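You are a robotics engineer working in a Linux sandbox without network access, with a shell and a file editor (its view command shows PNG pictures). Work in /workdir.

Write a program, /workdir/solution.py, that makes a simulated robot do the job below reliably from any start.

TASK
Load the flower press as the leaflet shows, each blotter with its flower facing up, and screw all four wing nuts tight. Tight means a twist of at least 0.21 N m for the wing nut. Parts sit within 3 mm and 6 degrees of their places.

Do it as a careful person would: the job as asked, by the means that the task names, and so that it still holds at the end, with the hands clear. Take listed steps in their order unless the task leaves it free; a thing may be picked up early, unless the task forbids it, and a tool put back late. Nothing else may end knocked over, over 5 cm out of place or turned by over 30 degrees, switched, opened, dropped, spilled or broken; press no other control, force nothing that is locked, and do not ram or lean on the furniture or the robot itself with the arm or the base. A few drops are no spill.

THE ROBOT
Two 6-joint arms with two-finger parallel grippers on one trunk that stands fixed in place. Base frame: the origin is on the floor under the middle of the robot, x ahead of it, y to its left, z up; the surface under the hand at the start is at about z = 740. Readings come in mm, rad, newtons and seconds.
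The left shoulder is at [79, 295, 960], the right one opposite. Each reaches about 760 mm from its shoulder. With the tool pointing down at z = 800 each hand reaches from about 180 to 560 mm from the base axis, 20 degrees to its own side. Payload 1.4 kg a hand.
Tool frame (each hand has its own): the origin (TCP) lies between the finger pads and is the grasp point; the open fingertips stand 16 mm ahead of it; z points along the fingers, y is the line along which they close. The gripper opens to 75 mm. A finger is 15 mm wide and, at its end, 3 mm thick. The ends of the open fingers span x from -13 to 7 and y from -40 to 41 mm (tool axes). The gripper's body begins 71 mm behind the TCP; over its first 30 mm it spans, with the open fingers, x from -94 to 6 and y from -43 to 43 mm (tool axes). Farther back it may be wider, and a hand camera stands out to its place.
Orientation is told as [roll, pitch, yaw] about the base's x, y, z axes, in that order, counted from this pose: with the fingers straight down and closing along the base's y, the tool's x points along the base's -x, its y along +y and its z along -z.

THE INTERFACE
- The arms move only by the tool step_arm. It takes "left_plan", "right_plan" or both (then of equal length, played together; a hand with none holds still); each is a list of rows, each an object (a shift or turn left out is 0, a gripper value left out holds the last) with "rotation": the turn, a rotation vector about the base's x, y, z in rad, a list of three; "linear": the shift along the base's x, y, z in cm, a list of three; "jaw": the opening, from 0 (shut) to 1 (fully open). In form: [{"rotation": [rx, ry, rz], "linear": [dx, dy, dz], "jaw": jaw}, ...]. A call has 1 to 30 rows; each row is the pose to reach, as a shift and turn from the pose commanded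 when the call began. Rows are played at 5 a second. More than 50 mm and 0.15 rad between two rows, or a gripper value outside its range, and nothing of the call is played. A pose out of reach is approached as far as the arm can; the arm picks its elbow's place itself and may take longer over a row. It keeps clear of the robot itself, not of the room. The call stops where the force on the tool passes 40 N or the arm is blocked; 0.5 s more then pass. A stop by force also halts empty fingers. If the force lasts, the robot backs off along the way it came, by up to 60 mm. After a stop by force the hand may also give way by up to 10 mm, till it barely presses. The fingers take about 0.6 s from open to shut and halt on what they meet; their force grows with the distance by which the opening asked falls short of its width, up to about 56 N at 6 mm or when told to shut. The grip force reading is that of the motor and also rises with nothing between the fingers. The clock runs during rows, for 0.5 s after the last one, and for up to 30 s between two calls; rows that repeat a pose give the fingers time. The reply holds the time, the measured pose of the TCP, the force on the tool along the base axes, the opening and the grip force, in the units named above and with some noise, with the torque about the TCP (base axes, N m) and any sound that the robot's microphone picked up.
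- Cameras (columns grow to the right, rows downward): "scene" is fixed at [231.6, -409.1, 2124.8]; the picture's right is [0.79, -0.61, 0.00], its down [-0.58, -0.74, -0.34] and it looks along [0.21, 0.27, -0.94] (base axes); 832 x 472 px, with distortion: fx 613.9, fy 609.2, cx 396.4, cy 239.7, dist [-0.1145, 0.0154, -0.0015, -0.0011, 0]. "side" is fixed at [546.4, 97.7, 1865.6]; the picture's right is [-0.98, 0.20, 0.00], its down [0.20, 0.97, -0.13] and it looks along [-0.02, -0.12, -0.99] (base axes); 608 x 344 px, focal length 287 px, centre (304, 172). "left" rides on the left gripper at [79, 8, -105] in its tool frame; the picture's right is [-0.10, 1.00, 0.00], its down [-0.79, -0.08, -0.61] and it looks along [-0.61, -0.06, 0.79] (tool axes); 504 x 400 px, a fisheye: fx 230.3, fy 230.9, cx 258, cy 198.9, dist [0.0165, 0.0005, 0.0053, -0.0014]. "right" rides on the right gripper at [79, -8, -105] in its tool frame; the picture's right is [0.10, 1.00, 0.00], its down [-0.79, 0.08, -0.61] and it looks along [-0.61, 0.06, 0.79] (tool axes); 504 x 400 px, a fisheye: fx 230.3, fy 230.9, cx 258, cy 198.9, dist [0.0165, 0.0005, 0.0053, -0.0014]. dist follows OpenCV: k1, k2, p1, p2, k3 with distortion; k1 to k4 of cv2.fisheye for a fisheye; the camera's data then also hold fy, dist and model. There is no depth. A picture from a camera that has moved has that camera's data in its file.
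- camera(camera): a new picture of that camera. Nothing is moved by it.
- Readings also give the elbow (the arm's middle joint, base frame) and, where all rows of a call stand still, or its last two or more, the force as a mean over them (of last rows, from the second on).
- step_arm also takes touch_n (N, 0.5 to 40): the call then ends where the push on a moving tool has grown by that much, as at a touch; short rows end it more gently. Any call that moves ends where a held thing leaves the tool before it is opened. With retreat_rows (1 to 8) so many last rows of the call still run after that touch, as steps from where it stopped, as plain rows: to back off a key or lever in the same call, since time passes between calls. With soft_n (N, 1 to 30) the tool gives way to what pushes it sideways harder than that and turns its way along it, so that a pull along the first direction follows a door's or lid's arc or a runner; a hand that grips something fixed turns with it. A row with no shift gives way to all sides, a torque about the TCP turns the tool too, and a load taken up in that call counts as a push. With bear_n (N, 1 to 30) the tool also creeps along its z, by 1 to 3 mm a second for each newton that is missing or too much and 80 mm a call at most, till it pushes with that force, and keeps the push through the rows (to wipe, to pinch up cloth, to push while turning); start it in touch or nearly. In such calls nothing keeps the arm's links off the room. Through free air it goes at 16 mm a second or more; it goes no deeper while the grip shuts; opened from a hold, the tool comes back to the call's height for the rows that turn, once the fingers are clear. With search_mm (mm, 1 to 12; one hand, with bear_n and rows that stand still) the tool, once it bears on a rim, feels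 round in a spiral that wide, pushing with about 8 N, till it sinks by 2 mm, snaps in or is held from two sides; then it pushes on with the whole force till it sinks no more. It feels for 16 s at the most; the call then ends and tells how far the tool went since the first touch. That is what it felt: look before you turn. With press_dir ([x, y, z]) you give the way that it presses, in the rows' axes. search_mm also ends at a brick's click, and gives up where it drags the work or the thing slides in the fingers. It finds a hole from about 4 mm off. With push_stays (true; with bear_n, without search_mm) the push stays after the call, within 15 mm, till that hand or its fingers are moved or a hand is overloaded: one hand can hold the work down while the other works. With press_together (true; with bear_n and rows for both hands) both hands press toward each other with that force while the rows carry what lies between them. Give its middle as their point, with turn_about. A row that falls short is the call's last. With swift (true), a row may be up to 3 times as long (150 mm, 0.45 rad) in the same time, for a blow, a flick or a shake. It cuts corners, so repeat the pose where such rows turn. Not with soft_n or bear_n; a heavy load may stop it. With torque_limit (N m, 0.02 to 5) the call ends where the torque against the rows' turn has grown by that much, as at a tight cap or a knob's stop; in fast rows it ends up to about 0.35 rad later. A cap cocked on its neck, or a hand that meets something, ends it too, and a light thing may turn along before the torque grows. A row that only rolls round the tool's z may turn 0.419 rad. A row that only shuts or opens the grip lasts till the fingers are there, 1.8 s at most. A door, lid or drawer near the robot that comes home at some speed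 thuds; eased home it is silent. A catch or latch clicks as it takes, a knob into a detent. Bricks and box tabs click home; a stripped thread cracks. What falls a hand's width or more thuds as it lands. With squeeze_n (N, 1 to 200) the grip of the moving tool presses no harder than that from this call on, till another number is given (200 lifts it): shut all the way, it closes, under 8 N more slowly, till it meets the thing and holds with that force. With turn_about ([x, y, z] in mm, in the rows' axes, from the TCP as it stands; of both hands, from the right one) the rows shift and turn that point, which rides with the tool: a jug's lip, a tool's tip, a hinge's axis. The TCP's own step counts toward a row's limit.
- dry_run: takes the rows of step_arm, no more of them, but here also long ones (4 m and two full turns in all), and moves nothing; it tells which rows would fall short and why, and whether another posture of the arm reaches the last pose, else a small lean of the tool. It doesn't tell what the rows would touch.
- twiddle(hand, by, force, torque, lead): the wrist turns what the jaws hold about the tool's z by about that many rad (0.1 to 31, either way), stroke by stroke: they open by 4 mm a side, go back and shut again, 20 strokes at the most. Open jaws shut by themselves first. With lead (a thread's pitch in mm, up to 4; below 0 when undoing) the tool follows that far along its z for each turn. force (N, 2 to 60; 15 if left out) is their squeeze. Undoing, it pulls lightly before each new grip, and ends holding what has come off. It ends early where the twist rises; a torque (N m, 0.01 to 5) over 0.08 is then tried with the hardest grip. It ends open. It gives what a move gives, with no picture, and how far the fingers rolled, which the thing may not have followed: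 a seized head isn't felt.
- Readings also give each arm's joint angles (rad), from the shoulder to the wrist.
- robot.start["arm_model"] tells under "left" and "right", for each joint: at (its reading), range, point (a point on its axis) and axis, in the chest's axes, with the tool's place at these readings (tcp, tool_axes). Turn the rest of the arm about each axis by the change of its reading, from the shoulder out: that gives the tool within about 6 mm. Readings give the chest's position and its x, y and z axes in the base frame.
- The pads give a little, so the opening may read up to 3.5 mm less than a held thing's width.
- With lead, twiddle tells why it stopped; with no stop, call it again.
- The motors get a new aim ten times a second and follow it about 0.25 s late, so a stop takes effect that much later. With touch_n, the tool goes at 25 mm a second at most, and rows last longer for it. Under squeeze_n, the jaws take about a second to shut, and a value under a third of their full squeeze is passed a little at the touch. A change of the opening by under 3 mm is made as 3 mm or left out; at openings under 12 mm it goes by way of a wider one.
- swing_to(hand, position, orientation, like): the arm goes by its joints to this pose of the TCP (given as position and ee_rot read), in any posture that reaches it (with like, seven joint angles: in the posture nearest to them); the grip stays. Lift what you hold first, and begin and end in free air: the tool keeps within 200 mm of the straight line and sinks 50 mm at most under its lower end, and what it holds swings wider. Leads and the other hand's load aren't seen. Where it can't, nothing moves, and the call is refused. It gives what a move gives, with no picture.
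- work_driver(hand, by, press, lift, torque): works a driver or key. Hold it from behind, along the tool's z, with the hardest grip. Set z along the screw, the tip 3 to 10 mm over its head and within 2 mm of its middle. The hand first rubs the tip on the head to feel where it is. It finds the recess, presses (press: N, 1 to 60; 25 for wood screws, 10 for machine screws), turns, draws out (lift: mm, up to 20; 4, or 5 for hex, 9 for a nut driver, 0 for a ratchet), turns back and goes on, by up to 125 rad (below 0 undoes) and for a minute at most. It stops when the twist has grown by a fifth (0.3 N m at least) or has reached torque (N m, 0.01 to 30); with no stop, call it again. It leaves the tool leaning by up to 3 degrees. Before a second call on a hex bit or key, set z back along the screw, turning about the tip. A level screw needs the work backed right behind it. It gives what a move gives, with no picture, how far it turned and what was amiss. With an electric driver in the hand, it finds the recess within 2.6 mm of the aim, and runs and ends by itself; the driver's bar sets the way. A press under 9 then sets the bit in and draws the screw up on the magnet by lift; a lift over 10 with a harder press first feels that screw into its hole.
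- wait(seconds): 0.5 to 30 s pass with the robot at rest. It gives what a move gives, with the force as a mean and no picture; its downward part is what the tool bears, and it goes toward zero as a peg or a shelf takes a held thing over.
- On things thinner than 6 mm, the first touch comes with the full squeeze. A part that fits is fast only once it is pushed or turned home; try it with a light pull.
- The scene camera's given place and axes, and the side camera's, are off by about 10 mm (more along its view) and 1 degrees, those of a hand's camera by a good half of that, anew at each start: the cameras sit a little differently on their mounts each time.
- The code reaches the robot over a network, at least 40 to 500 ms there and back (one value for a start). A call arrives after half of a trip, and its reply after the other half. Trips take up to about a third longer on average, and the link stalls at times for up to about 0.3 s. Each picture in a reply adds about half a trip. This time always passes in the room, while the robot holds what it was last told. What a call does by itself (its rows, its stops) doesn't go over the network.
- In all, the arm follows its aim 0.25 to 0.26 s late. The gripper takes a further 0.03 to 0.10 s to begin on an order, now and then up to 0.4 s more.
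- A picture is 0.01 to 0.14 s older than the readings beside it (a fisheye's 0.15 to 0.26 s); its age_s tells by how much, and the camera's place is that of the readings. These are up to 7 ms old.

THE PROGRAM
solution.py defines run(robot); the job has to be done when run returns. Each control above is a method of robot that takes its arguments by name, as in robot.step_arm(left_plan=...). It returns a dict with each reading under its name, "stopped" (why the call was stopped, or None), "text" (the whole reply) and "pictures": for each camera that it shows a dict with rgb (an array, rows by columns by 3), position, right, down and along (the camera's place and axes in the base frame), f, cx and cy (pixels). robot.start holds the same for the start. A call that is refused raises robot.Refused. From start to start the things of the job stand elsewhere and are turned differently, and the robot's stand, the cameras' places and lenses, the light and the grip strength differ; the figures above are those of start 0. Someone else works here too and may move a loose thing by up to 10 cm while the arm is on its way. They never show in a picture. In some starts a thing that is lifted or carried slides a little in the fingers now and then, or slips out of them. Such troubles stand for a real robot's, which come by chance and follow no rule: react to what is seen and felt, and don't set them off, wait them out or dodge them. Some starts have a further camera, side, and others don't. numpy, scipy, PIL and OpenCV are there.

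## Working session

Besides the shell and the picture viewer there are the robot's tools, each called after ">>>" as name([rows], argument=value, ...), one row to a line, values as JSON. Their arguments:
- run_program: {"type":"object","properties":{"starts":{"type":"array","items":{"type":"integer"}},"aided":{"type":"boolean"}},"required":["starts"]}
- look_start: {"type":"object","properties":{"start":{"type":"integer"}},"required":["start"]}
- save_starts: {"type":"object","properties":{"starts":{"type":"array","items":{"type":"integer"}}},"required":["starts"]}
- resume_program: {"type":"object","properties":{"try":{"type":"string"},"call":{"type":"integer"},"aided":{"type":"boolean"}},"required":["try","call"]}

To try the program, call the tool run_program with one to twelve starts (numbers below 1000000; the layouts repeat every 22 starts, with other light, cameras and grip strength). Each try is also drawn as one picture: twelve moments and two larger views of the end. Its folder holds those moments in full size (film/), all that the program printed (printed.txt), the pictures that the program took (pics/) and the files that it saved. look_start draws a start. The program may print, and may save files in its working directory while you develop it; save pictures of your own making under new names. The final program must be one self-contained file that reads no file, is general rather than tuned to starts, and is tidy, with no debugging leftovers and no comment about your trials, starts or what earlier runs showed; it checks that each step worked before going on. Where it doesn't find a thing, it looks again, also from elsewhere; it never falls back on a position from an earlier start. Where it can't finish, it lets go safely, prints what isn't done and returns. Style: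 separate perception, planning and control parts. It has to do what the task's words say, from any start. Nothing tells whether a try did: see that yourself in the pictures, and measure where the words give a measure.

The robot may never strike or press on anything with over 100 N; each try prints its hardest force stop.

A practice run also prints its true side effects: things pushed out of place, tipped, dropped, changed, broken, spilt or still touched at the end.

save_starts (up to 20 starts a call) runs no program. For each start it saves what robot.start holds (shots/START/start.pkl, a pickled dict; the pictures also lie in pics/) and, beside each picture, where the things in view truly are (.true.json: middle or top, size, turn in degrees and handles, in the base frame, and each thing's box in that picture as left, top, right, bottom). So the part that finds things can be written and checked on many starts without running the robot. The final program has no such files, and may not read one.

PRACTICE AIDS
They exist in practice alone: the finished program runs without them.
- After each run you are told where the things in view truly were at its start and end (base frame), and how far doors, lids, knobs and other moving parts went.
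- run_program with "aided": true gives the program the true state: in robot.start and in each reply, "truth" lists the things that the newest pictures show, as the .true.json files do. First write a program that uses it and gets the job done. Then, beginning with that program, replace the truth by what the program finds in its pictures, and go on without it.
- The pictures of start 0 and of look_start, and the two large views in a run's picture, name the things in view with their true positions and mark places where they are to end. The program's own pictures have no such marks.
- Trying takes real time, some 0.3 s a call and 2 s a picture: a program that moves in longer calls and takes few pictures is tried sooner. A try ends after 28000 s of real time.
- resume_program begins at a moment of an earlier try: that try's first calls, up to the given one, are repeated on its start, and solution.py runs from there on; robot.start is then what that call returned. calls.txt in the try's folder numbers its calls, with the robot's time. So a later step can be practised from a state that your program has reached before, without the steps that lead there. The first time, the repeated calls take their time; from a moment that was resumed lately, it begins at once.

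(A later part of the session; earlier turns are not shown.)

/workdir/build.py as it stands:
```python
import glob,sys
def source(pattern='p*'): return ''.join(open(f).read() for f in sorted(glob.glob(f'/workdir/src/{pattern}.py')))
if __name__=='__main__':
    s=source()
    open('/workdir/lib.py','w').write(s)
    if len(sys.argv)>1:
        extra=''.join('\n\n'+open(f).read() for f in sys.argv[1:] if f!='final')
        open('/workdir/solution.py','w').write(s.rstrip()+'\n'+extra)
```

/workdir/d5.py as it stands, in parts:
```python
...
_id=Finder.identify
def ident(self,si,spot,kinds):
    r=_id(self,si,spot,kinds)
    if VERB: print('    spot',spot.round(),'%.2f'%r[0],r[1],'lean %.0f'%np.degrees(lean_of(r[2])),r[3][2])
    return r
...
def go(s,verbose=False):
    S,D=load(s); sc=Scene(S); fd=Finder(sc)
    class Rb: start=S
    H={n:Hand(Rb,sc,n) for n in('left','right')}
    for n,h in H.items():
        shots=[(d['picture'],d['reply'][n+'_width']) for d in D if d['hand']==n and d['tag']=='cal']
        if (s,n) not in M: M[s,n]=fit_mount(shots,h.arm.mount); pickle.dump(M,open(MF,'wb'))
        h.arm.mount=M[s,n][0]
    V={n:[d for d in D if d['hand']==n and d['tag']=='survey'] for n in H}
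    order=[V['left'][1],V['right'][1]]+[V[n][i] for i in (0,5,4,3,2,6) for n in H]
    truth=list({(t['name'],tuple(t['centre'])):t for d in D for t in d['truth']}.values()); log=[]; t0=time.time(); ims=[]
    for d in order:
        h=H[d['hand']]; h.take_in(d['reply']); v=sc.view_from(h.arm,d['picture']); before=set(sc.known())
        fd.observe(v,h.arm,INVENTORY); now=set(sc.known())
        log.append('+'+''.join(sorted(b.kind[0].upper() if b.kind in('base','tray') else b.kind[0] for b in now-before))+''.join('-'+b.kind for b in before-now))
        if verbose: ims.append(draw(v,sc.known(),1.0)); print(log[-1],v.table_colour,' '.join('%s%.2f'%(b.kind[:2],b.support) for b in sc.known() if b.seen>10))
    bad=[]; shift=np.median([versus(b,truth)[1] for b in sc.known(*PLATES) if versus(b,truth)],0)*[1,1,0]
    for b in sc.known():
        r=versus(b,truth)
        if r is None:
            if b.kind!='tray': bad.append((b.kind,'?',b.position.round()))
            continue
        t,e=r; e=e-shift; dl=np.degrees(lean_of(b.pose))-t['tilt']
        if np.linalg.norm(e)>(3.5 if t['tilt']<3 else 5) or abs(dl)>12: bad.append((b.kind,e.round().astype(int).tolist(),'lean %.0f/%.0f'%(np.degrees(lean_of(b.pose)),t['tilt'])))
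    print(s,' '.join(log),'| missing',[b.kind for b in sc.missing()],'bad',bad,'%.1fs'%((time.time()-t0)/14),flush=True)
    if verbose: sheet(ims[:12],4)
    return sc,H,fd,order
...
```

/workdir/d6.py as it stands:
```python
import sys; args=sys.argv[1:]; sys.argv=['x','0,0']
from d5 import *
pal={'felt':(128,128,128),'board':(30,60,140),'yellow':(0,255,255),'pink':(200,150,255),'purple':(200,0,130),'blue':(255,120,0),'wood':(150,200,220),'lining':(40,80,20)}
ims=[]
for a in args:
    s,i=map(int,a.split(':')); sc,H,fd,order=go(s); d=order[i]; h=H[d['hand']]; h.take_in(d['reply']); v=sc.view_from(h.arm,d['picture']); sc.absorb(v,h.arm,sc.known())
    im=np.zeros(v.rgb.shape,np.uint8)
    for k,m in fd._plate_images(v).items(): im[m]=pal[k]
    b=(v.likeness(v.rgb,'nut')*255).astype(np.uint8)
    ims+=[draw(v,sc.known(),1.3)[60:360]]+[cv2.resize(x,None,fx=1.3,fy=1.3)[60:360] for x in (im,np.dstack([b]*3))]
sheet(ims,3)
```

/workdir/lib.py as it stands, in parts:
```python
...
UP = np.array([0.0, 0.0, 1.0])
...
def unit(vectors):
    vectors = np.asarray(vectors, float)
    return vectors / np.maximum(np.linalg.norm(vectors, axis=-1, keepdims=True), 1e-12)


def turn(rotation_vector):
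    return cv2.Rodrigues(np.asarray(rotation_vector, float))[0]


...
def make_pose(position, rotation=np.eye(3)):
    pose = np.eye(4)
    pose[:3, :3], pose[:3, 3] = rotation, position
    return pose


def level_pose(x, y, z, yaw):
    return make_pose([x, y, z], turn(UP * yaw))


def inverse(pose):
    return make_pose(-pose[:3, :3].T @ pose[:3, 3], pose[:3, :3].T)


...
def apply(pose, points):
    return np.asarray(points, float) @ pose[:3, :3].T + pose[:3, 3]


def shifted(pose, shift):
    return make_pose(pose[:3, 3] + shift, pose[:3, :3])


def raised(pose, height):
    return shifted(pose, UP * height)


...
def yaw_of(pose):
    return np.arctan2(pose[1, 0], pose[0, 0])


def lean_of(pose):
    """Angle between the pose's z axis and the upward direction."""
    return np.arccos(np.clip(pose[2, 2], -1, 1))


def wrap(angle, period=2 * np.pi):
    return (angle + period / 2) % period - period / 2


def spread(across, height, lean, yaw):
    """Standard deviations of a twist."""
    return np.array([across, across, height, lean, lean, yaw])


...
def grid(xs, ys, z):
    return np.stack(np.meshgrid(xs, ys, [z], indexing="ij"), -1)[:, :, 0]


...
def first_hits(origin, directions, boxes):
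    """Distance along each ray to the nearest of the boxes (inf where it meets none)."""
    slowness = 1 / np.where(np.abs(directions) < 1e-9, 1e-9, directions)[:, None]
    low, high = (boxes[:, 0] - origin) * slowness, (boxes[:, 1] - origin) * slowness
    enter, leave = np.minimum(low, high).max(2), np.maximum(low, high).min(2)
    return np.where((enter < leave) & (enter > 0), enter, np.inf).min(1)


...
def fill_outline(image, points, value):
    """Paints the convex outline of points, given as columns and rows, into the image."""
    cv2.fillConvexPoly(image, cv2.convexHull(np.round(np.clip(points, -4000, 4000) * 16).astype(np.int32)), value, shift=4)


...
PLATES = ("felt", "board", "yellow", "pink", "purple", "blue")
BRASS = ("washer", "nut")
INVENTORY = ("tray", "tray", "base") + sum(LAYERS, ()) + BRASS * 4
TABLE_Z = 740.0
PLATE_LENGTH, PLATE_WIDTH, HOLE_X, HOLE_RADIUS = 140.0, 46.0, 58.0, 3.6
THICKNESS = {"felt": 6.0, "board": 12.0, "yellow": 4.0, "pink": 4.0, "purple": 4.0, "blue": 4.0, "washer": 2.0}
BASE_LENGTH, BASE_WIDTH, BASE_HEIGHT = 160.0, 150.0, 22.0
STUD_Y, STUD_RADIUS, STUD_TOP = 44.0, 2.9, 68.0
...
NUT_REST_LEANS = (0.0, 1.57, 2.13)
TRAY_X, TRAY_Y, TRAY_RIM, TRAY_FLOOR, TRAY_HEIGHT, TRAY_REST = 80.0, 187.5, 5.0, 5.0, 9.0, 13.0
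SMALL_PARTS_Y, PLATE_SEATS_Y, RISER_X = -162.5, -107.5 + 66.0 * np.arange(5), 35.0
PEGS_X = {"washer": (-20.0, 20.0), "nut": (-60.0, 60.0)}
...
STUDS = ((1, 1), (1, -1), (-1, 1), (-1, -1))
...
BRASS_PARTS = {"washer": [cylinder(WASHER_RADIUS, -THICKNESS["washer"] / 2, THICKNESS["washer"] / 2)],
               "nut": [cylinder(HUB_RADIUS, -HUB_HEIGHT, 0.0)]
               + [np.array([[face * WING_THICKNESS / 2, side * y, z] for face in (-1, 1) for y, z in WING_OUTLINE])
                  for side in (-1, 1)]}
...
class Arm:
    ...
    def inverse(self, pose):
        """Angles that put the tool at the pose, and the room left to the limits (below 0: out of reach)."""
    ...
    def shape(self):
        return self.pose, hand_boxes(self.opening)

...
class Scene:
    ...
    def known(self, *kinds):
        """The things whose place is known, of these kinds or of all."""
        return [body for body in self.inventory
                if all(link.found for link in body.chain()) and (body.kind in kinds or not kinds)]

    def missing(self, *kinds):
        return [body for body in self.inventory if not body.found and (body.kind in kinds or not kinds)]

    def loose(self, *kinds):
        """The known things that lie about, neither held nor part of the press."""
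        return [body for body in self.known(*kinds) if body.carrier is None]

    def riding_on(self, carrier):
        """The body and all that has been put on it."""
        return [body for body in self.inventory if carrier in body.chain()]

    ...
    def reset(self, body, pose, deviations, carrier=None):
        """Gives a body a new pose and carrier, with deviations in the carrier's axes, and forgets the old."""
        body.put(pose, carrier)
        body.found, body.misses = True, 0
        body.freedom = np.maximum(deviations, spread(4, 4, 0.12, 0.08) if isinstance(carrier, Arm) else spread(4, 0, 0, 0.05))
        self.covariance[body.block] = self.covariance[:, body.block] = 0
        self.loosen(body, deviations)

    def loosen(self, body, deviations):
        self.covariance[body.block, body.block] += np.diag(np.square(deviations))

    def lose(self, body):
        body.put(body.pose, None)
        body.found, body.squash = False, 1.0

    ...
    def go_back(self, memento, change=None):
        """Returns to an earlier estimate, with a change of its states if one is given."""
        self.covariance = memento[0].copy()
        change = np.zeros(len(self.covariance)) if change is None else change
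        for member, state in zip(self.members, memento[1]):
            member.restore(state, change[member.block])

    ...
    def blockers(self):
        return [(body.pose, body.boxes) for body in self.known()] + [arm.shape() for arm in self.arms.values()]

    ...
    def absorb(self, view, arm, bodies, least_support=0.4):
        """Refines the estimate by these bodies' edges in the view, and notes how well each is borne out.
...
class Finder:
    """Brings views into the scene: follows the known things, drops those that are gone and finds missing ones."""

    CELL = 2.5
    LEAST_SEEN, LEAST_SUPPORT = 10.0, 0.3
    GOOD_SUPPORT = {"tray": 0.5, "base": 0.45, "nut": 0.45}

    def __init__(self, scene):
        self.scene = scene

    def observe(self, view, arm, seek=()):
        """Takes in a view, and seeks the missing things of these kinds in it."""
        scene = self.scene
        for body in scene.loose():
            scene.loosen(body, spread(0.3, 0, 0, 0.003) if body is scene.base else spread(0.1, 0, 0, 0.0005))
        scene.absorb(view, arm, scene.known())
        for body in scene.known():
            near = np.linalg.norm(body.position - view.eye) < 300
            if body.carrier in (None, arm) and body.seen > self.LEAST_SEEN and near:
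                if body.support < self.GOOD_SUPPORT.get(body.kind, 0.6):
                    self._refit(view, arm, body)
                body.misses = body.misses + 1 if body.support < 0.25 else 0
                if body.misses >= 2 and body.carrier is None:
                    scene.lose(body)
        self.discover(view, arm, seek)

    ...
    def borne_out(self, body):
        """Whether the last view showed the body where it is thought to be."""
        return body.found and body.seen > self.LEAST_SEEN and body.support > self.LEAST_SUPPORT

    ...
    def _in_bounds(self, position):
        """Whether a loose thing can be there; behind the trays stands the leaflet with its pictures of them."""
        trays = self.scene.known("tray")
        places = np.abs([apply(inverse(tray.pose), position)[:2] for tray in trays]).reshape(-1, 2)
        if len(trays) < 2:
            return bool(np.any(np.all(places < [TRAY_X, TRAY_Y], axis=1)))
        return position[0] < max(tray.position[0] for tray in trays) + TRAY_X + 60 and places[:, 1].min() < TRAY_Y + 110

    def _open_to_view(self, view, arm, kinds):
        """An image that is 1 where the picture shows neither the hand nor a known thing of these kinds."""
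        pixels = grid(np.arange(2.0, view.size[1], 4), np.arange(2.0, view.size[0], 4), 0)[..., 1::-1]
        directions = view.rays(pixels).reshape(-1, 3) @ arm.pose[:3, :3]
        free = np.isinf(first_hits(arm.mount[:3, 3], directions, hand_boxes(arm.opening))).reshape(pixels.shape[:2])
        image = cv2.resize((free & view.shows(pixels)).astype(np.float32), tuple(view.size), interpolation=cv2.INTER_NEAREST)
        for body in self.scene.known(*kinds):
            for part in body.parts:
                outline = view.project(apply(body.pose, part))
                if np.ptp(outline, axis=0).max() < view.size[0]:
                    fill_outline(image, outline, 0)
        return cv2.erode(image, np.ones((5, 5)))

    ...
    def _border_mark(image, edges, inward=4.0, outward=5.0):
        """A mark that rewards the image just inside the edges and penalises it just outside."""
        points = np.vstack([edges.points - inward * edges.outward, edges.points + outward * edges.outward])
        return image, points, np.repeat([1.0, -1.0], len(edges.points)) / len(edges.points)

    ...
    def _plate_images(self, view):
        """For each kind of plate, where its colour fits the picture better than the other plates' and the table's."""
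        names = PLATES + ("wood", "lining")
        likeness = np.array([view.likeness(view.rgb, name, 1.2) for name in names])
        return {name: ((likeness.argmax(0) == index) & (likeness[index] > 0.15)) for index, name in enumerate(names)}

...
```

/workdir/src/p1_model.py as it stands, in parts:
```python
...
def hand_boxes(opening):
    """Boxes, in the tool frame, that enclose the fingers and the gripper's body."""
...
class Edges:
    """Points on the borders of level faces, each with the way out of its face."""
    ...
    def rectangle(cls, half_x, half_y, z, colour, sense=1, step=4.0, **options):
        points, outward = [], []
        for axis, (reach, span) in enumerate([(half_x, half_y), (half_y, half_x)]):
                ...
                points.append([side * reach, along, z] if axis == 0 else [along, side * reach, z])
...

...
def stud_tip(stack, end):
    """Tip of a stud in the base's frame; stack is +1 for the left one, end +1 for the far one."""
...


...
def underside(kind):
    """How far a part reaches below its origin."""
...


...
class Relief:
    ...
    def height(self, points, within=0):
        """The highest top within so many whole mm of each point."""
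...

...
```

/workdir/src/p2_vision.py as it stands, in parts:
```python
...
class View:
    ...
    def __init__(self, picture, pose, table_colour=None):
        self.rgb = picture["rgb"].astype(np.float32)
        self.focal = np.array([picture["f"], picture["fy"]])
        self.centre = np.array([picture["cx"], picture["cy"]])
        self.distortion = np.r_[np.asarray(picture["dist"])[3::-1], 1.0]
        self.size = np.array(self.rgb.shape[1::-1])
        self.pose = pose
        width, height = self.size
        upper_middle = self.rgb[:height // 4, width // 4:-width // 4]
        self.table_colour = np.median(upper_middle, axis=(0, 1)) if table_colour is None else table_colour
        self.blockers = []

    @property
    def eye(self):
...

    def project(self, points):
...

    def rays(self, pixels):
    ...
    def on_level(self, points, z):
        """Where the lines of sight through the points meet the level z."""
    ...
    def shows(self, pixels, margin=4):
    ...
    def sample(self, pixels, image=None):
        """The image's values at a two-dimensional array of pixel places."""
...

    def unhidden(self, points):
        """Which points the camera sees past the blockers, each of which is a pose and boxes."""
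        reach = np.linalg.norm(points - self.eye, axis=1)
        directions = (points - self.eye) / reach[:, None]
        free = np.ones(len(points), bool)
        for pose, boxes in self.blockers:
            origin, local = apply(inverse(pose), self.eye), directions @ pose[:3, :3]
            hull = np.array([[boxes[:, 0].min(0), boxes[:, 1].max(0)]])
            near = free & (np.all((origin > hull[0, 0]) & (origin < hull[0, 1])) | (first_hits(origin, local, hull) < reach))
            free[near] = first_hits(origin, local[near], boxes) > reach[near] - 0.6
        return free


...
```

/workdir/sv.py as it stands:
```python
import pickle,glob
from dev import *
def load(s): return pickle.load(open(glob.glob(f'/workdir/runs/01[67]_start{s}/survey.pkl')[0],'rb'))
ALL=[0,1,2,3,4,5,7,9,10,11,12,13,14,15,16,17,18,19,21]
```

View /workdir/v/a.png

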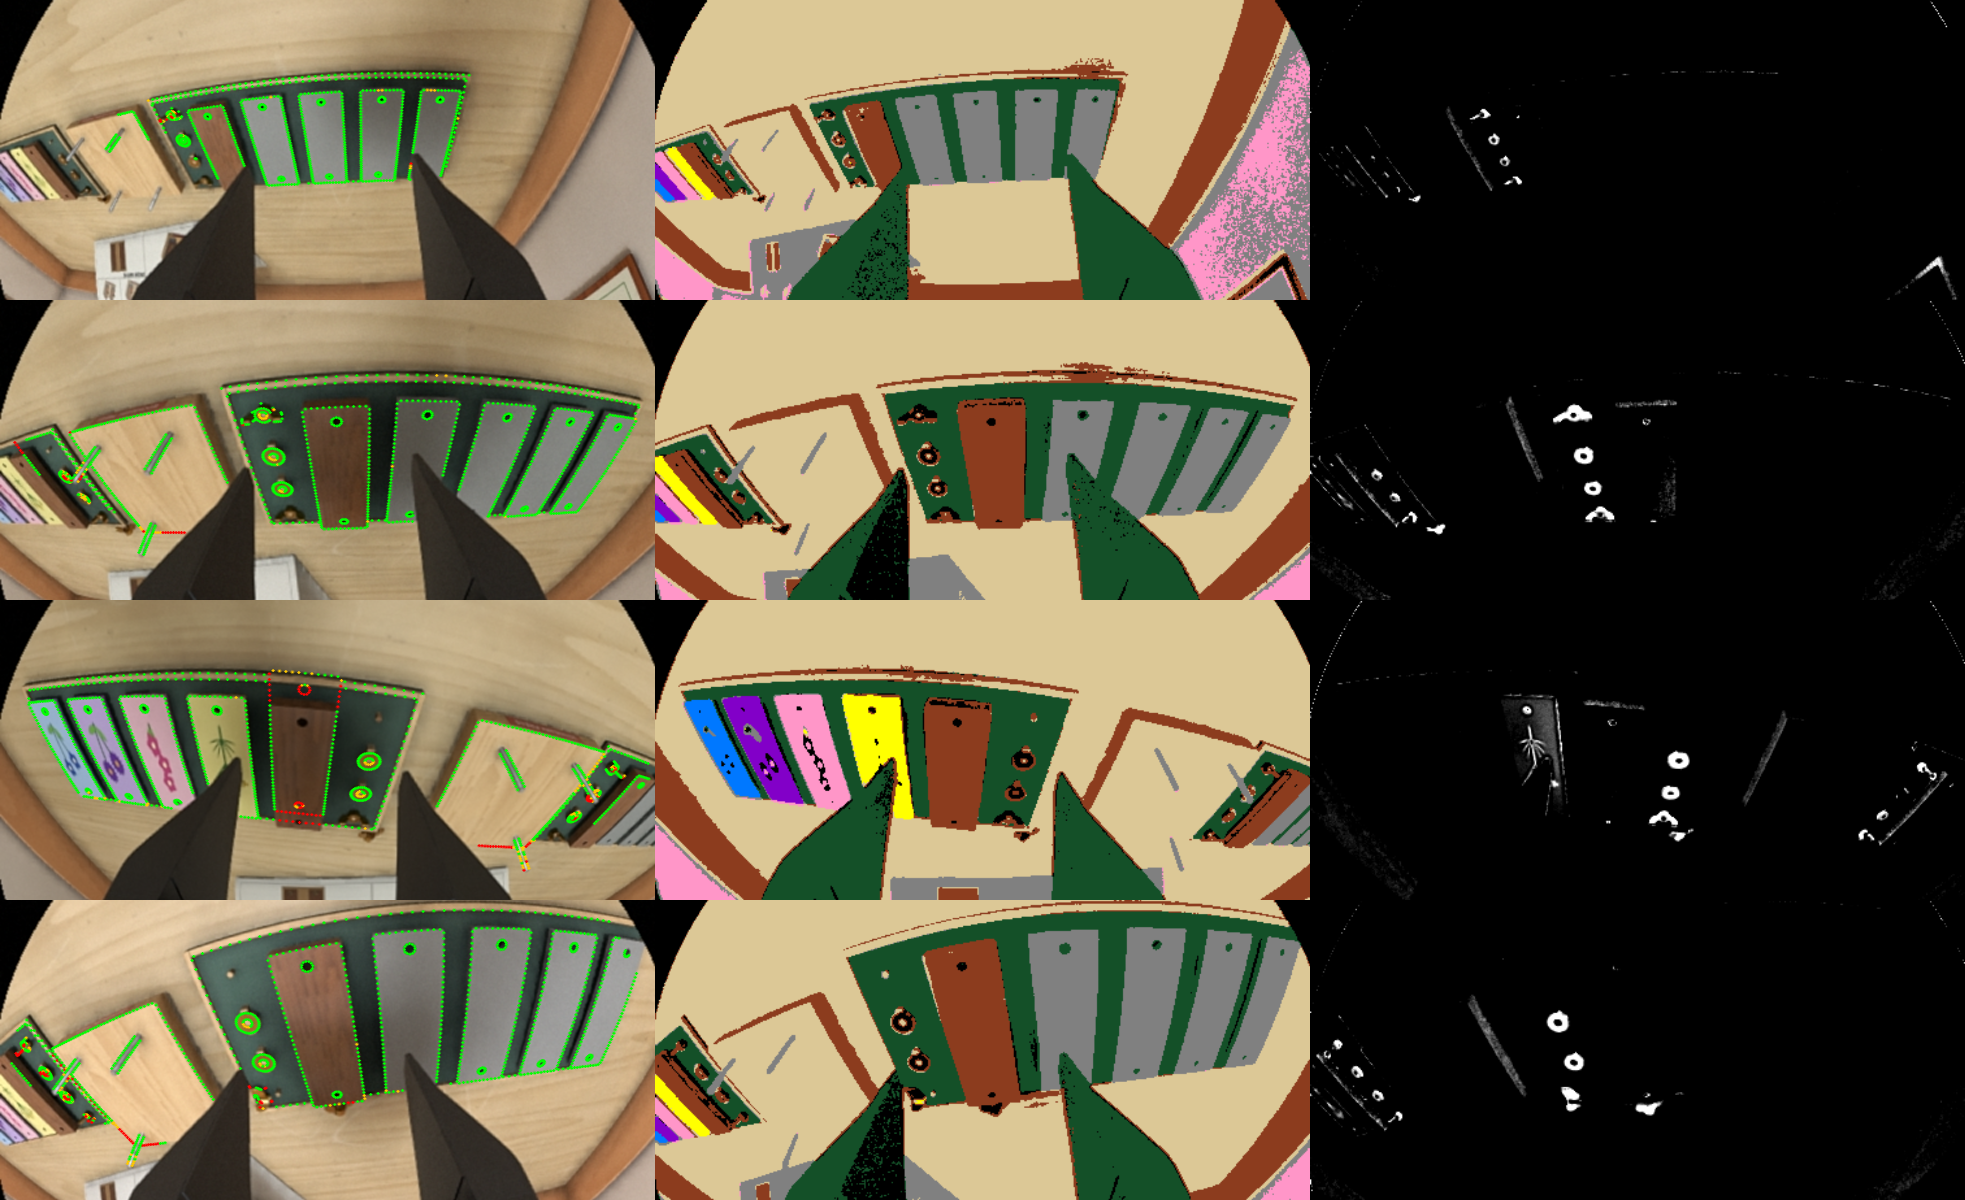

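```bash
cd /workdir; cat > src/p3b_finder.py <<'E'
# ======================================================================================
# Perception: finding the things whose place isn't known
# ======================================================================================

class Finder:
    """Brings views into the scene: follows the known things, drops those that are gone and finds missing ones.

    Each of its searches gives candidates for one kind of thing, as a pose and its deviations, the best first.
    """

    CELL = 2.5
    LEAST_SEEN, LEAST_SUPPORT = 10.0, 0.28

    def __init__(self, scene):
        self.scene = scene

    @staticmethod
    def _good_support(body):
        return {"tray": 0.5, "base": 0.42, "nut": 0.45}.get(body.kind, 0.65)

    def borne_out(self, body):
        """Whether the last view showed the body where it is thought to be."""
        return body.found and body.seen > self.LEAST_SEEN and body.support > self.LEAST_SUPPORT

    def observe(self, view, arm, seek=()):
        """Takes in a view, and seeks the missing things of these kinds in it."""
        scene = self.scene
        for body in scene.loose():
            scene.loosen(body, spread(0.3, 0, 0, 0.003) if body is scene.base else spread(0.1, 0, 0, 0.0005))
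        scene.absorb(view, arm, scene.known())
        for body in scene.known():
            if body.carrier in (None, arm) and body.seen > self.LEAST_SEEN and np.linalg.norm(body.position - view.eye) < 300:
                if body.support < self._good_support(body):
                    self._reconsider(view, arm, body)
                body.misses = body.misses + 1 if body.support < 0.22 else 0
                if body.misses >= 2 and body.carrier is None:
                    scene.lose(body)
        for kind in dict.fromkeys(INVENTORY):
            if kind in seek and scene.missing(kind):
                self._discover(view, arm, kind)

    def _fit(self, view, arm, body, least_support):
        return self.scene.absorb(view, arm, self.scene.riding_on(body), least_support) and self.borne_out(body)

    def _reconsider(self, view, arm, body):
        """Tries other poses for a body that fits badly, and keeps one if it fits much better."""
        scene, memento, seen, support = self.scene, self.scene.memento(), body.seen, body.support
        options = [(body.pose, body.freedom)]
        if body.carrier is None:
            body.found = False
            options += [option for option in self._search(view, arm, body.kind)
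                        if np.linalg.norm(option[0][:3, 3] - body.position) < (130 if support < 0.22 else 40)][:1]
            body.found = True
        for pose, deviations in options[::-1]:
            scene.reset(body, pose, deviations, body.carrier)
            if self._fit(view, arm, body, self._good_support(body) - 0.1) and body.support > support + 0.12:
                return
            scene.go_back(memento)
            view.pose, body.seen, body.support = arm.pose @ arm.mount, seen, support

    def _discover(self, view, arm, kind):
        new = list(zip(self.scene.missing(kind), self._search(view, arm, kind)))
        for body, (pose, deviations) in new:
            self.scene.reset(body, pose, deviations)
        for body, _ in new:
            if not self._fit(view, arm, body, self._good_support(body) - 0.15):
                self.scene.lose(body)

    def _search(self, view, arm, kind):
        if kind == "tray":
            return self._search_tray(view, arm)
        if not self.scene.known("tray"):
            return []
        if kind == "base":
            return self._search_base(view, arm)
        return self._search_brass(view, arm, kind) if kind in BRASS else self._search_plates(view, arm, kind)

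    def _in_bounds(self, position):
        """Whether a loose thing can be there; behind the trays stands the leaflet with its pictures of them."""
        trays = self.scene.known("tray")
        places = np.abs([apply(inverse(tray.pose), position)[:2] for tray in trays])
        if len(trays) < 2:
            return bool(np.all(places < [TRAY_X, TRAY_Y]))
        return position[0] < max(tray.position[0] for tray in trays) + TRAY_X + 60 and places[:, 1].min() < TRAY_Y + 110

    def _unexplained(self, view, arm, kinds):
        """An image that is 1 where the picture shows neither the hand nor a known thing of these kinds."""
        image = view.past_hand(arm).copy()
        for body in self.scene.known(*kinds):
            for part in body.parts:
                outline = view.project(apply(body.pose, part))
                if np.ptp(outline, axis=0).max() < view.size[0]:
                    fill_outline(image, outline, 0)
        return cv2.erode(image, np.ones((5, 5)))

    def _placements(self, view, marks, yaws, least):
        """Poses on the table, best first, at which weighted marks cover high values of their images.

        Each mark is an image, points at one height in the thing's frame, and their weights.
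        """
        xs, ys = view.eye[0] + np.arange(-120, 400, self.CELL), view.eye[1] + np.arange(-380, 380, self.CELL)
        scores = np.zeros((len(yaws), len(xs), len(ys)), np.float32)
        for image, points, weights in marks:
            flat = view.sample(view.project(grid(xs, ys, TABLE_Z + points[0, 2])), image.astype(np.float32))
            half = int(np.linalg.norm(points[:, :2], axis=1).max() / self.CELL) + 1
            for score, yaw in zip(scores, yaws):
                kernel = np.zeros((2 * half + 1,) * 2, np.float32)
                cells = np.round((points @ turn(UP * yaw).T)[:, :2] / self.CELL).astype(int) + half
                np.add.at(kernel, tuple(cells.T), weights)
                score += cv2.filter2D(flat, -1, kernel, borderType=cv2.BORDER_CONSTANT)
        best = scores.max(0)
        while best.max() > least:
            i, j = np.unravel_index(best.argmax(), best.shape)
            yield level_pose(xs[i], ys[j], TABLE_Z, yaws[scores[:, i, j].argmax()])
            best[max(i - 24, 0):i + 25, max(j - 16, 0):j + 17] = 0

    @staticmethod
    def _border_mark(image, edges, inward=4.0, outward=5.0):
        """A mark that rewards the image just inside the edges and penalises it just outside."""
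        points = np.vstack([edges.points - inward * edges.outward, edges.points + outward * edges.outward])
        return image, points, np.repeat([1.0, -1.0], len(edges.points)) / len(edges.points)

    def _search_tray(self, view, arm):
        """Seeks a tray by its lining; the end with the small parts faces the robot's middle."""
        image = view.mask_of("lining") * self._unexplained(view, arm, ["tray"])
        mark = self._border_mark(image, Edges.rectangle(TRAY_X, TRAY_Y, TRAY_HEIGHT, "lining"), 6.0, 8.0)
        return [(pose @ level_pose(0, 0, 0, np.pi * (pose[1, 3] < 0)), spread(15, 0, 0, 0.06))
                for pose in itertools.islice(self._placements(view, [mark], np.arange(-0.3, 0.31, 0.025), 0.33), 1)]

    def _search_plates(self, view, arm, kind):
        """Seeks plates at the height of the trays, and once the press is in use at its heights too."""
        image = (view.mask_of(kind) - 0.5) * self._unexplained(view, arm, [kind])
        for level in (TRAY_REST, 30.0, 50.0, STUD_TOP)[:4 if self.scene.base.found else 1]:
            edges = Edges.rectangle(PLATE_LENGTH / 2, PLATE_WIDTH / 2, level + THICKNESS[kind], kind)
            marks = [self._border_mark(image, edges), self._border_mark(image * 0.5, edges, 11.0, 9.0)]
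            found = []
            for pose in self._placements(view, marks, np.arange(-1.56, 1.57, 0.06), 0.85) if (image > 0).sum() > 400 else ():
                if self._in_bounds(pose[:3, 3]):
                    pose, deviations = self._plate_at_rest(view, kind, raised(pose, level + underside(kind)))
                    if abs(pose[2, 3] - TABLE_Z - level - underside(kind)) < 16:
                        found.append((pose, deviations))
            if found:
                return found
        return []

    def _plate_at_rest(self, view, kind, pose):
        """A plate's pose, moved along the line of sight onto what bears it, and its deviations."""
        seated = view.on_level(pose[:3, 3], TABLE_Z + TRAY_REST + underside(kind))
        for tray in self.scene.known("tray"):
            x, y, _ = apply(inverse(tray.pose), seated)
            if abs(x) < 12 and np.abs(y - PLATE_SEATS_Y).min() < 9 and abs(wrap(yaw_of(pose) - yaw_of(tray.pose), np.pi)) < 0.15:
                return make_pose(seated, pose[:3, :3]), spread(3, 0.1, 0.001, 0.05)
        under = grid(np.arange(4, PLATE_LENGTH - 3, 2), np.arange(4, PLATE_WIDTH - 3, 2), 0) - [PLATE_LENGTH / 2, PLATE_WIDTH / 2, 0]
        heights = self.scene.relief().height(apply(pose, under))
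        position = view.on_level(pose[:3, 3], (heights.max() + np.percentile(heights, 90)) / 2 + underside(kind))
        deviations = spread(4, 0.2, 0.002, 0.05) if np.ptp(heights) < 1 else np.array([4, 4, 4, 0.2, 0.12, 0.05])
        return make_pose(position, pose[:3, :3]), deviations

    def _search_base(self, view, arm):
        """Seeks the base by its outline, and by its studs or the top plates on it."""
        base, free = self.scene.base, self._unexplained(view, arm, ["tray"])
        logs = cv2.GaussianBlur(np.log(view.rgb + 12), (0, 0), 1.0)
        edginess = np.clip(np.linalg.norm(np.dstack(np.gradient(logs, axis=(0, 1))), axis=2) / 0.05, 0, 1)
        marks = [self._border_mark(edginess * free, base.edges[0], 0.0, -9.0)]
        plates = sorted((body for body in self.scene.riding_on(base) if body.kind in PLATES), key=lambda body: body.local[2, 3])
        tops = {body.local[1, 3] > 0: body for body in plates}.values()
        for top in tops:
            edges = Edges(apply(top.local, top.edges[0].points), top.edges[0].outward @ top.local[:3, :3].T, top.kind)
            marks.append(self._border_mark(view.mask_of(top.kind) * free / len(tops), edges))
        steel = cv2.dilate((view.likeness(view.rgb, "steel", 1.2) > 0.4).astype(np.float32), np.ones((3, 3)))
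        for z in () if plates else np.linspace(BASE_HEIGHT + 6, STUD_TOP - 4, 4):
            studs = np.array([stud_tip(*stud) for stud in STUDS]) + UP * (z - STUD_TOP)
            marks.append((steel * free, np.vstack([studs, studs + [0, 12, 0], studs - [0, 12, 0]]), np.repeat([2, -1, -1], 4) / 32))
        placements = self._placements(view, marks, yaw_of(base.pose) + np.arange(-0.6, 0.61, 0.03), 0.8)
        return [(pose, spread(4, 0, 0, 0.04)) for pose in itertools.islice(placements, 1) if self._in_bounds(pose[:3, 3])]

    def _search_brass(self, view, arm, kind):
        evidence = self.brass_evidence(view, arm)
        blobs = cv2.morphologyEx((evidence > 0.3).astype(np.uint8), cv2.MORPH_CLOSE, np.ones((3, 3)))
        _, _, statistics, centres = cv2.connectedComponentsWithStats(blobs)
        relief, found = self.scene.relief(), []
        for area, centre in zip(statistics[1:, cv2.CC_STAT_AREA], centres[1:]):
            line = view.eye + view.rays(centre) * np.arange(40.0, 330.0)[:, None]
            for spot in line[line[:, 2] < relief.height(line) + 6][:1]:
                if 50 < area * (np.linalg.norm(spot - view.eye) / view.focal[0]) ** 2 < 1200 and self._in_bounds(spot):
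                    found.append(self.identify([(view, evidence)], spot))
        found = sorted((result for result in found if result[1] == kind and result[0] > 0.4), key=lambda result: -result[0])
        return [result[2:] for index, result in enumerate(found)
                if all(np.linalg.norm(result[2][:3, 3] - better[2][:3, 3]) > 12 for better in found[:index])]

    def brass_evidence(self, view, arm):
        """An image that is 1 on brass, below 0 on other things, and 0 on the hand and on known brass."""
        view.blockers = self.scene.blockers()
        return ((1.6 * view.likeness(view.rgb, "nut") - 0.6) * self._unexplained(view, arm, BRASS)).astype(np.float32)

    def identify(self, sightings, spot):
        """What brass thing lies near the spot and how, from views with their evidence: score, kind, pose, deviations."""
        cell = 0.8
        across = np.arange(-40, 41) * cell
        ground = float(np.median(self.scene.relief().height(spot + grid(across[32:49], across[32:49], 0))))
        plane = grid(spot[0] + across, spot[1] + across, ground + 6)
        patches = []
        for view, evidence in sightings:
            in_sight = view.unhidden((plane + 12 * unit(view.eye - plane)).reshape(-1, 3)).reshape(plane.shape[:2])
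            patches.append(view.sample(view.project(plane), evidence) * in_sight)

        def overlap(kind, pose, slack):
            """The brass that the thing's outline explains at its best shift, that per area, and the shifted pose."""
            sums, area = 0, 0
            for (view, _), patch in zip(sightings, patches):
                stencil = np.zeros(patch.shape, np.float32)
                for part in BRASS_PARTS[kind]:
                    fill_outline(stencil, (view.on_level(apply(pose, part), ground + 6) - plane[0, 0])[:, 1::-1] / cell, 1.0)
                padded = cv2.copyMakeBorder(patch, *[slack] * 4, cv2.BORDER_CONSTANT)
                sums, area = sums + cv2.matchTemplate(padded, stencil, cv2.TM_CCORR), area + stencil.sum()
            shift = (np.array(np.unravel_index(sums.argmax(), sums.shape)) - slack) * cell
            return sums.max(), sums.max() / max(area, 1), shifted(pose, np.r_[shift, 0])

        results = []
        for kind, pose, on_peg in self._brass_rests(spot, ground):
            explained, share, pose = overlap(kind, pose, 3 if on_peg else 14)
            deviations = spread(1.5, 0.1, 0.002, 0.15) if on_peg else spread(2, 1.0, 0.15, 0.15)
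            deviations[5] *= kind == "nut"
            results.append((explained * (1.15 if on_peg else 1), share, kind, pose, deviations))
        return max(results, key=lambda result: result[0])[1:]

    def _brass_rests(self, spot, ground):
        """The ways in which a washer or a nut can rest near the spot: kind, pose, and whether it is on its peg."""
        yaws = np.arange(24) * np.pi / 12
        yield "washer", level_pose(*spot[:2], ground + underside("washer"), 0), False
        for lean, yaw in itertools.product(NUT_REST_LEANS, yaws):
            rotation = turn(UP * yaw) @ turn([0, lean, 0])
            yield "nut", make_pose([*spot[:2], ground - (np.vstack(BRASS_PARTS["nut"]) @ rotation[2]).min()], rotation), False
        for tray, kind in itertools.product(self.scene.known("tray"), BRASS):
            for peg in apply(tray.pose, [[x, SMALL_PARTS_Y, TRAY_REST + (kind == "washer")] for x in PEGS_X[kind]]):
                if np.linalg.norm(peg - spot) < 15:
                    yield from ((kind, level_pose(*peg, yaw), True) for yaw in yaws[:12 if kind == "nut" else 1])


E
python - <<'E'
p='/workdir/src/p2_vision.py'; s=open(p).read()
s=s.replace('''    def unhidden(self, points):''','''    def mask_of(self, name):
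        """Where the named colour fits the picture better than those of the other large faces."""
        names = PLATES + ("wood", "lining")
        if self._classes is None:
            likeness = np.array([self.likeness(self.rgb, other, 1.2) for other in names])
            self._classes = np.where(likeness.max(0) > 0.15, likeness.argmax(0), -1)
        return self._classes == names.index(name)

    def past_hand(self, arm):
        """An image that is 1 where the picture shows the room and 0 where it shows the arm's own hand."""
        if self._past_hand is None:
            pixels = grid(np.arange(2.0, self.size[1], 4), np.arange(2.0, self.size[0], 4), 0)[..., 1::-1]
            directions = self.rays(pixels).reshape(-1, 3) @ arm.pose[:3, :3]
            free = np.isinf(first_hits(arm.mount[:3, 3], directions, hand_boxes(arm.opening))).reshape(pixels.shape[:2])
            self._past_hand = np.kron(free & self.shows(pixels), np.ones((4, 4), np.float32))
        return self._past_hand

    def unhidden(self, points):''')
s=s.replace('''        self.blockers = []
''','''        self.blockers = []
        self._classes = self._past_hand = None
''')
open(p,'w').write(s)
p='/workdir/d5.py'; s=open(p).read()
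s=s.replace('def ident(self,si,spot,kinds)','def ident(self,si,spot)').replace('_id(self,si,spot,kinds)','_id(self,si,spot)')
s=s.replace("if r is None:","if r is None or np.linalg.norm(r[1])>40:").replace("bad.append((b.kind,'?',b.position.round()))","bad.append('%s?%s/%.0f'%(b.kind,b.position.round().astype(int).tolist(),np.degrees(lean_of(b.pose))))")
s=s.replace("(3.5 if t['tilt']<3 else 5)","(4.5 if t['tilt']<3 else 6)")
s=s.replace("'bad',bad,","'bad',*bad,")
open(p,'w').write(s)
p='/workdir/d6.py'; s=open(p).read()
s=s.replace("for k,m in fd._plate_images(v).items(): im[m]=pal[k]","for k in pal: im[v.mask_of(k)]=pal[k]")
open(p,'w').write(s)
E
export OMP_NUM_THREADS=1; python build.py; (python d5.py 0,1,2,3,4,5,7,9,10,11 > o1.txt 2>&1 &  python d5.py 12,13,14,15,16,17,18,19,21 > o2.txt 2>&1; wait); cat o1.txt o2.txt | cut -c1-420
```

```text
0 +Tbffff +BTbbppy + + +nww +ww + + + + + + + + | missing ['nut', 'nut', 'nut'] bad 0.6s
1 +Tbffff +BTbbppy + +n +ww +nww +n + + + + + + + | missing ['nut'] bad nut?[320, -214, 747]/93 nut?[548, -203, 753]/0 0.6s
2 +Tbffff +Tbbppy +B + +nw +nww +w + + + + + + + | missing ['nut', 'nut'] bad ('base', [-14, 8, 0], 'lean 0/0') ('felt', [-9, 9, 0], 'lean 0/0') ('felt', [-8, 9, 0], 'lean 0/0') ('pink', [8, -10, 0], 'lean 0/0') ('blue', [8, -9, 0], 'lean 0/0') ('felt', [-7, 9, 0], 'lean 0/0') ('felt', [-10, 9, 0], 'lean 0/0') ('yellow', [7, -9, 0], 'lean 0/0') ('purple', [8, -10, 0], 'lean 0/0') ('board', [-11, 9, 0], 'lean 0/0') ('
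3 +Tffff +Tbbppy +Bb + +nww +w +n +nw + + + + + + | missing ['nut'] bad nut?[548, 171, 753]/0 nut?[472, -95, 753]/0 0.7s
4 +Tbffff +Tbbppy +Bw +n +w +ww +n +n + + + + + + | missing ['nut'] bad ('base', [-3, 5, 0], 'lean 0/0') ('felt', [0, 5, 0], 'lean 0/0') ('felt', [0, 5, 0], 'lean 0/0') ('pink', [9, -5, 0], 'lean 0/0') ('blue', [0, -5, 0], 'lean 0/0') ('felt', [-1, 5, 0], 'lean 0/0') ('felt', [0, 5, 0], 'lean 0/0') ('yellow', [13, -5, 0], 'lean 0/0') ('purple', [4, -5, 0], 'lean 0/0') ('board', [-1, 5, 0], 'lean 0/0') ('board', [18, 
5 +Tbffff +Tbbppy +B + +nww + + +nww + + + + + + | missing ['nut', 'nut'] bad ('base', [1, 11, 0], 'lean 0/0') ('felt', [3, 13, 0], 'lean 0/0') ('felt', [4, 13, 0], 'lean 0/0') ('pink', [-5, -13, 0], 'lean 0/0') ('blue', [-7, -13, 0], 'lean 0/0') ('felt', [4, 12, 0], 'lean 0/0') ('felt', [4, 13, 0], 'lean 0/0') ('yellow', [-4, -12, 0], 'lean 0/0') ('purple', [-6, -13, 0], 'lean 0/0') ('board', [3, 12, 0], 'lean 0/0')
7 +Tbffff +BTbbppy + + + +nnww +nw +w + + + + + + | missing ['nut'] bad ('base', [15, -2, 0], 'lean 0/0') ('yellow', [6, -2, 0], 'lean 0/0') ('board', [-5, 2, 0], 'lean 0/0') ('board', [8, -2, 0], 'lean 0/0') ('washer', [10, -2, 0], 'lean 0/0') nut?[473, -188, 753]/0 ('washer', [10, -3, 0], 'lean 0/0') nut?[593, -196, 753]/0 ('washer', [-6, 2, 0], 'lean 0/0') ('nut', [-6, 3, 0], 'lean 0/0') ('washer', [-11, 6, -8], '
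9 +Tbffff +BTbbppy + + +nw +nww + + + + + + + + | missing ['nut', 'washer', 'nut'] bad ('base', [3, -36, 0], 'lean 0/0') ('felt', [14, 31, 0], 'lean 0/0') ('felt', [12, 31, 0], 'lean 0/0') ('pink', [-25, 0, 0], 'lean 0/0') ('blue', [-19, 1, 0], 'lean 0/0') ('felt', [15, 31, 0], 'lean 0/0') ('felt', [10, -35, 0], 'lean 0/0') ('yellow', [-26, 0, 0], 'lean 0/0') ('purple', [-21, 0, 0], 'lean 0/0') ('board', [8, -35, 0],
10 +Tbffff +Tbbppy +B + +nnwww +nw + + + + + + + + | missing ['nut'] bad ('base', [-16, -10, 0], 'lean 0/0') ('felt', [-8, -10, 0], 'lean 0/0') ('felt', [-11, -10, 0], 'lean 0/0') ('pink', [10, 11, 0], 'lean 0/0') ('blue', [11, 10, 0], 'lean 0/0') ('felt', [-10, -10, 0], 'lean 0/0') ('felt', [-9, -10, 0], 'lean 0/0') ('yellow', [9, 11, 0], 'lean 0/0') ('purple', [10, 11, 0], 'lean 0/0') ('board', [-12, -10, 0], 'lean
11 +Tbffff +Tbbppy +B + +nnnwwww + + +n + + + + + + | missing [] bad ('felt', [9, 0, 0], 'lean 0/0') ('felt', [10, 0, 0], 'lean 0/0') ('pink', [-7, -1, 0], 'lean 0/0') ('blue', [-10, 0, 0], 'lean 0/0') ('felt', [7, 0, 0], 'lean 0/0') ('felt', [6, 0, 0], 'lean 0/0') ('yellow', [-6, 0, 0], 'lean 0/0') ('purple', [-8, -1, 0], 'lean 0/0') nut?[506, 46, 747]/91 nut?[362, 13, 752]/95 nut?[513, 275, 752]/90 nut?[449, -113, 
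12 +Tbffff +Tbbppy +B + +nwww + +n + + + + + +w + | missing ['nut', 'nut'] bad nut?[445, 11, 753]/0 0.7s
13 +Tbffff +Tbbppy +B + +nnww + + + + + + + + + | missing ['washer', 'nut', 'washer', 'nut'] bad ('base', [-4, -13, 0], 'lean 0/0') ('felt', [15, -12, 0], 'lean 0/0') ('felt', [7, -11, 0], 'lean 0/0') ('pink', [-6, 12, 0], 'lean 0/0') ('blue', [-4, 12, 0], 'lean 0/0') ('felt', [12, -11, 0], 'lean 0/0') ('felt', [9, -11, 0], 'lean 0/0') ('yellow', [-7, 12, 0], 'lean 0/0') ('purple', [-5, 12, 0], 'lean 0/0') ('board', 
14 +Tbffff +BTbppy + +b +nw +nnww +w + + + + + + + | missing ['nut'] bad ('felt', [-6, 0, 0], 'lean 0/0') ('felt', [-7, 0, 0], 'lean 0/0') ('pink', [6, 0, 0], 'lean 0/0') ('blue', [9, 0, 0], 'lean 0/0') ('felt', [-8, 0, 0], 'lean 0/0') ('felt', [-5, 0, 0], 'lean 0/0') ('yellow', [4, -1, 0], 'lean 0/0') ('purple', [8, 0, 0], 'lean 0/0') nut?[574, -195, 753]/0 0.8s
15 +Tbffff +BTbbppy +w +w +nw +nw + +n + + + + + + | missing ['nut'] bad nut?[539, -133, 753]/0 nut?[419, -140, 753]/0 0.7s
16 +Tbffff +Tbbppy +B +n +nww +ww + + + + + + + + | missing ['nut', 'nut'] bad ('base', [-2, 9, 0], 'lean 0/0') ('felt', [-4, 11, 0], 'lean 0/0') ('felt', [-3, 11, 0], 'lean 0/0') ('pink', [3, -11, 0], 'lean 0/0') ('blue', [5, -11, 0], 'lean 0/0') ('felt', [-4, 11, 0], 'lean 0/0') ('felt', [-5, 11, 0], 'lean 0/0') ('yellow', [3, -11, 0], 'lean 0/0') ('purple', [4, -11, 0], 'lean 0/0') ('board', [-2, 11, 0], 'lean 0/0
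17 +Tbffffw +Tbbppy +B + +nnwww + +nn + + + + + + + | missing [] bad ('felt', [5, 1, 0], 'lean 0/0') ('blue', [-4, -1, 0], 'lean 0/0') ('felt', [6, 1, 0], 'lean 0/0') nut?[494, 271, 753]/0 nut?[335, 3, 752]/93 nut?[461, 4, 753]/0 0.7s
18 +Tbffff +Tbbppy +B + +nww +w + +nw + + + + + + | missing ['nut', 'nut'] bad nut?[455, -47, 753]/0 0.7s
19 +Tbffff +Tbppy +Bb + + +w +n +w + + + + + + | missing ['nut', 'washer', 'nut', 'washer', 'nut'] bad ('felt', [-7, -1, 0], 'lean 0/0') ('felt', [-6, 0, 0], 'lean 0/0') ('pink', [5, 0, 0], 'lean 0/0') ('blue', [8, 0, 0], 'lean 0/0') ('felt', [-5, 0, 0], 'lean 0/0') ('felt', [-9, -2, 0], 'lean 0/0') ('purple', [6, 0, 0], 'lean 0/0') nut?[469, 10, 753]/0 0.7s
21 +Tbfff +Tbppy +b + +Bnw +n +w + + + + + +ww + | missing ['felt', 'nut', 'nut'] bad ('base', [7, 1, 0], 'lean 0/0') ('felt', [18, 3, 0], 'lean 1/0') ('pink', [-5, 0, 0], 'lean 0/0') ('blue', [-10, 0, 0], 'lean 0/0') ('felt', [23, 4, -1], 'lean 1/0') ('felt', [20, 3, 0], 'lean 1/0') ('purple', [-8, 0, 0], 'lean 0/0') ('board', [15, 3, 0], 'lean 0/0') ('nut', [13, 5, 0], 'lean 0/0') nut?[455, -83, 747]/93 ('washer', 
```

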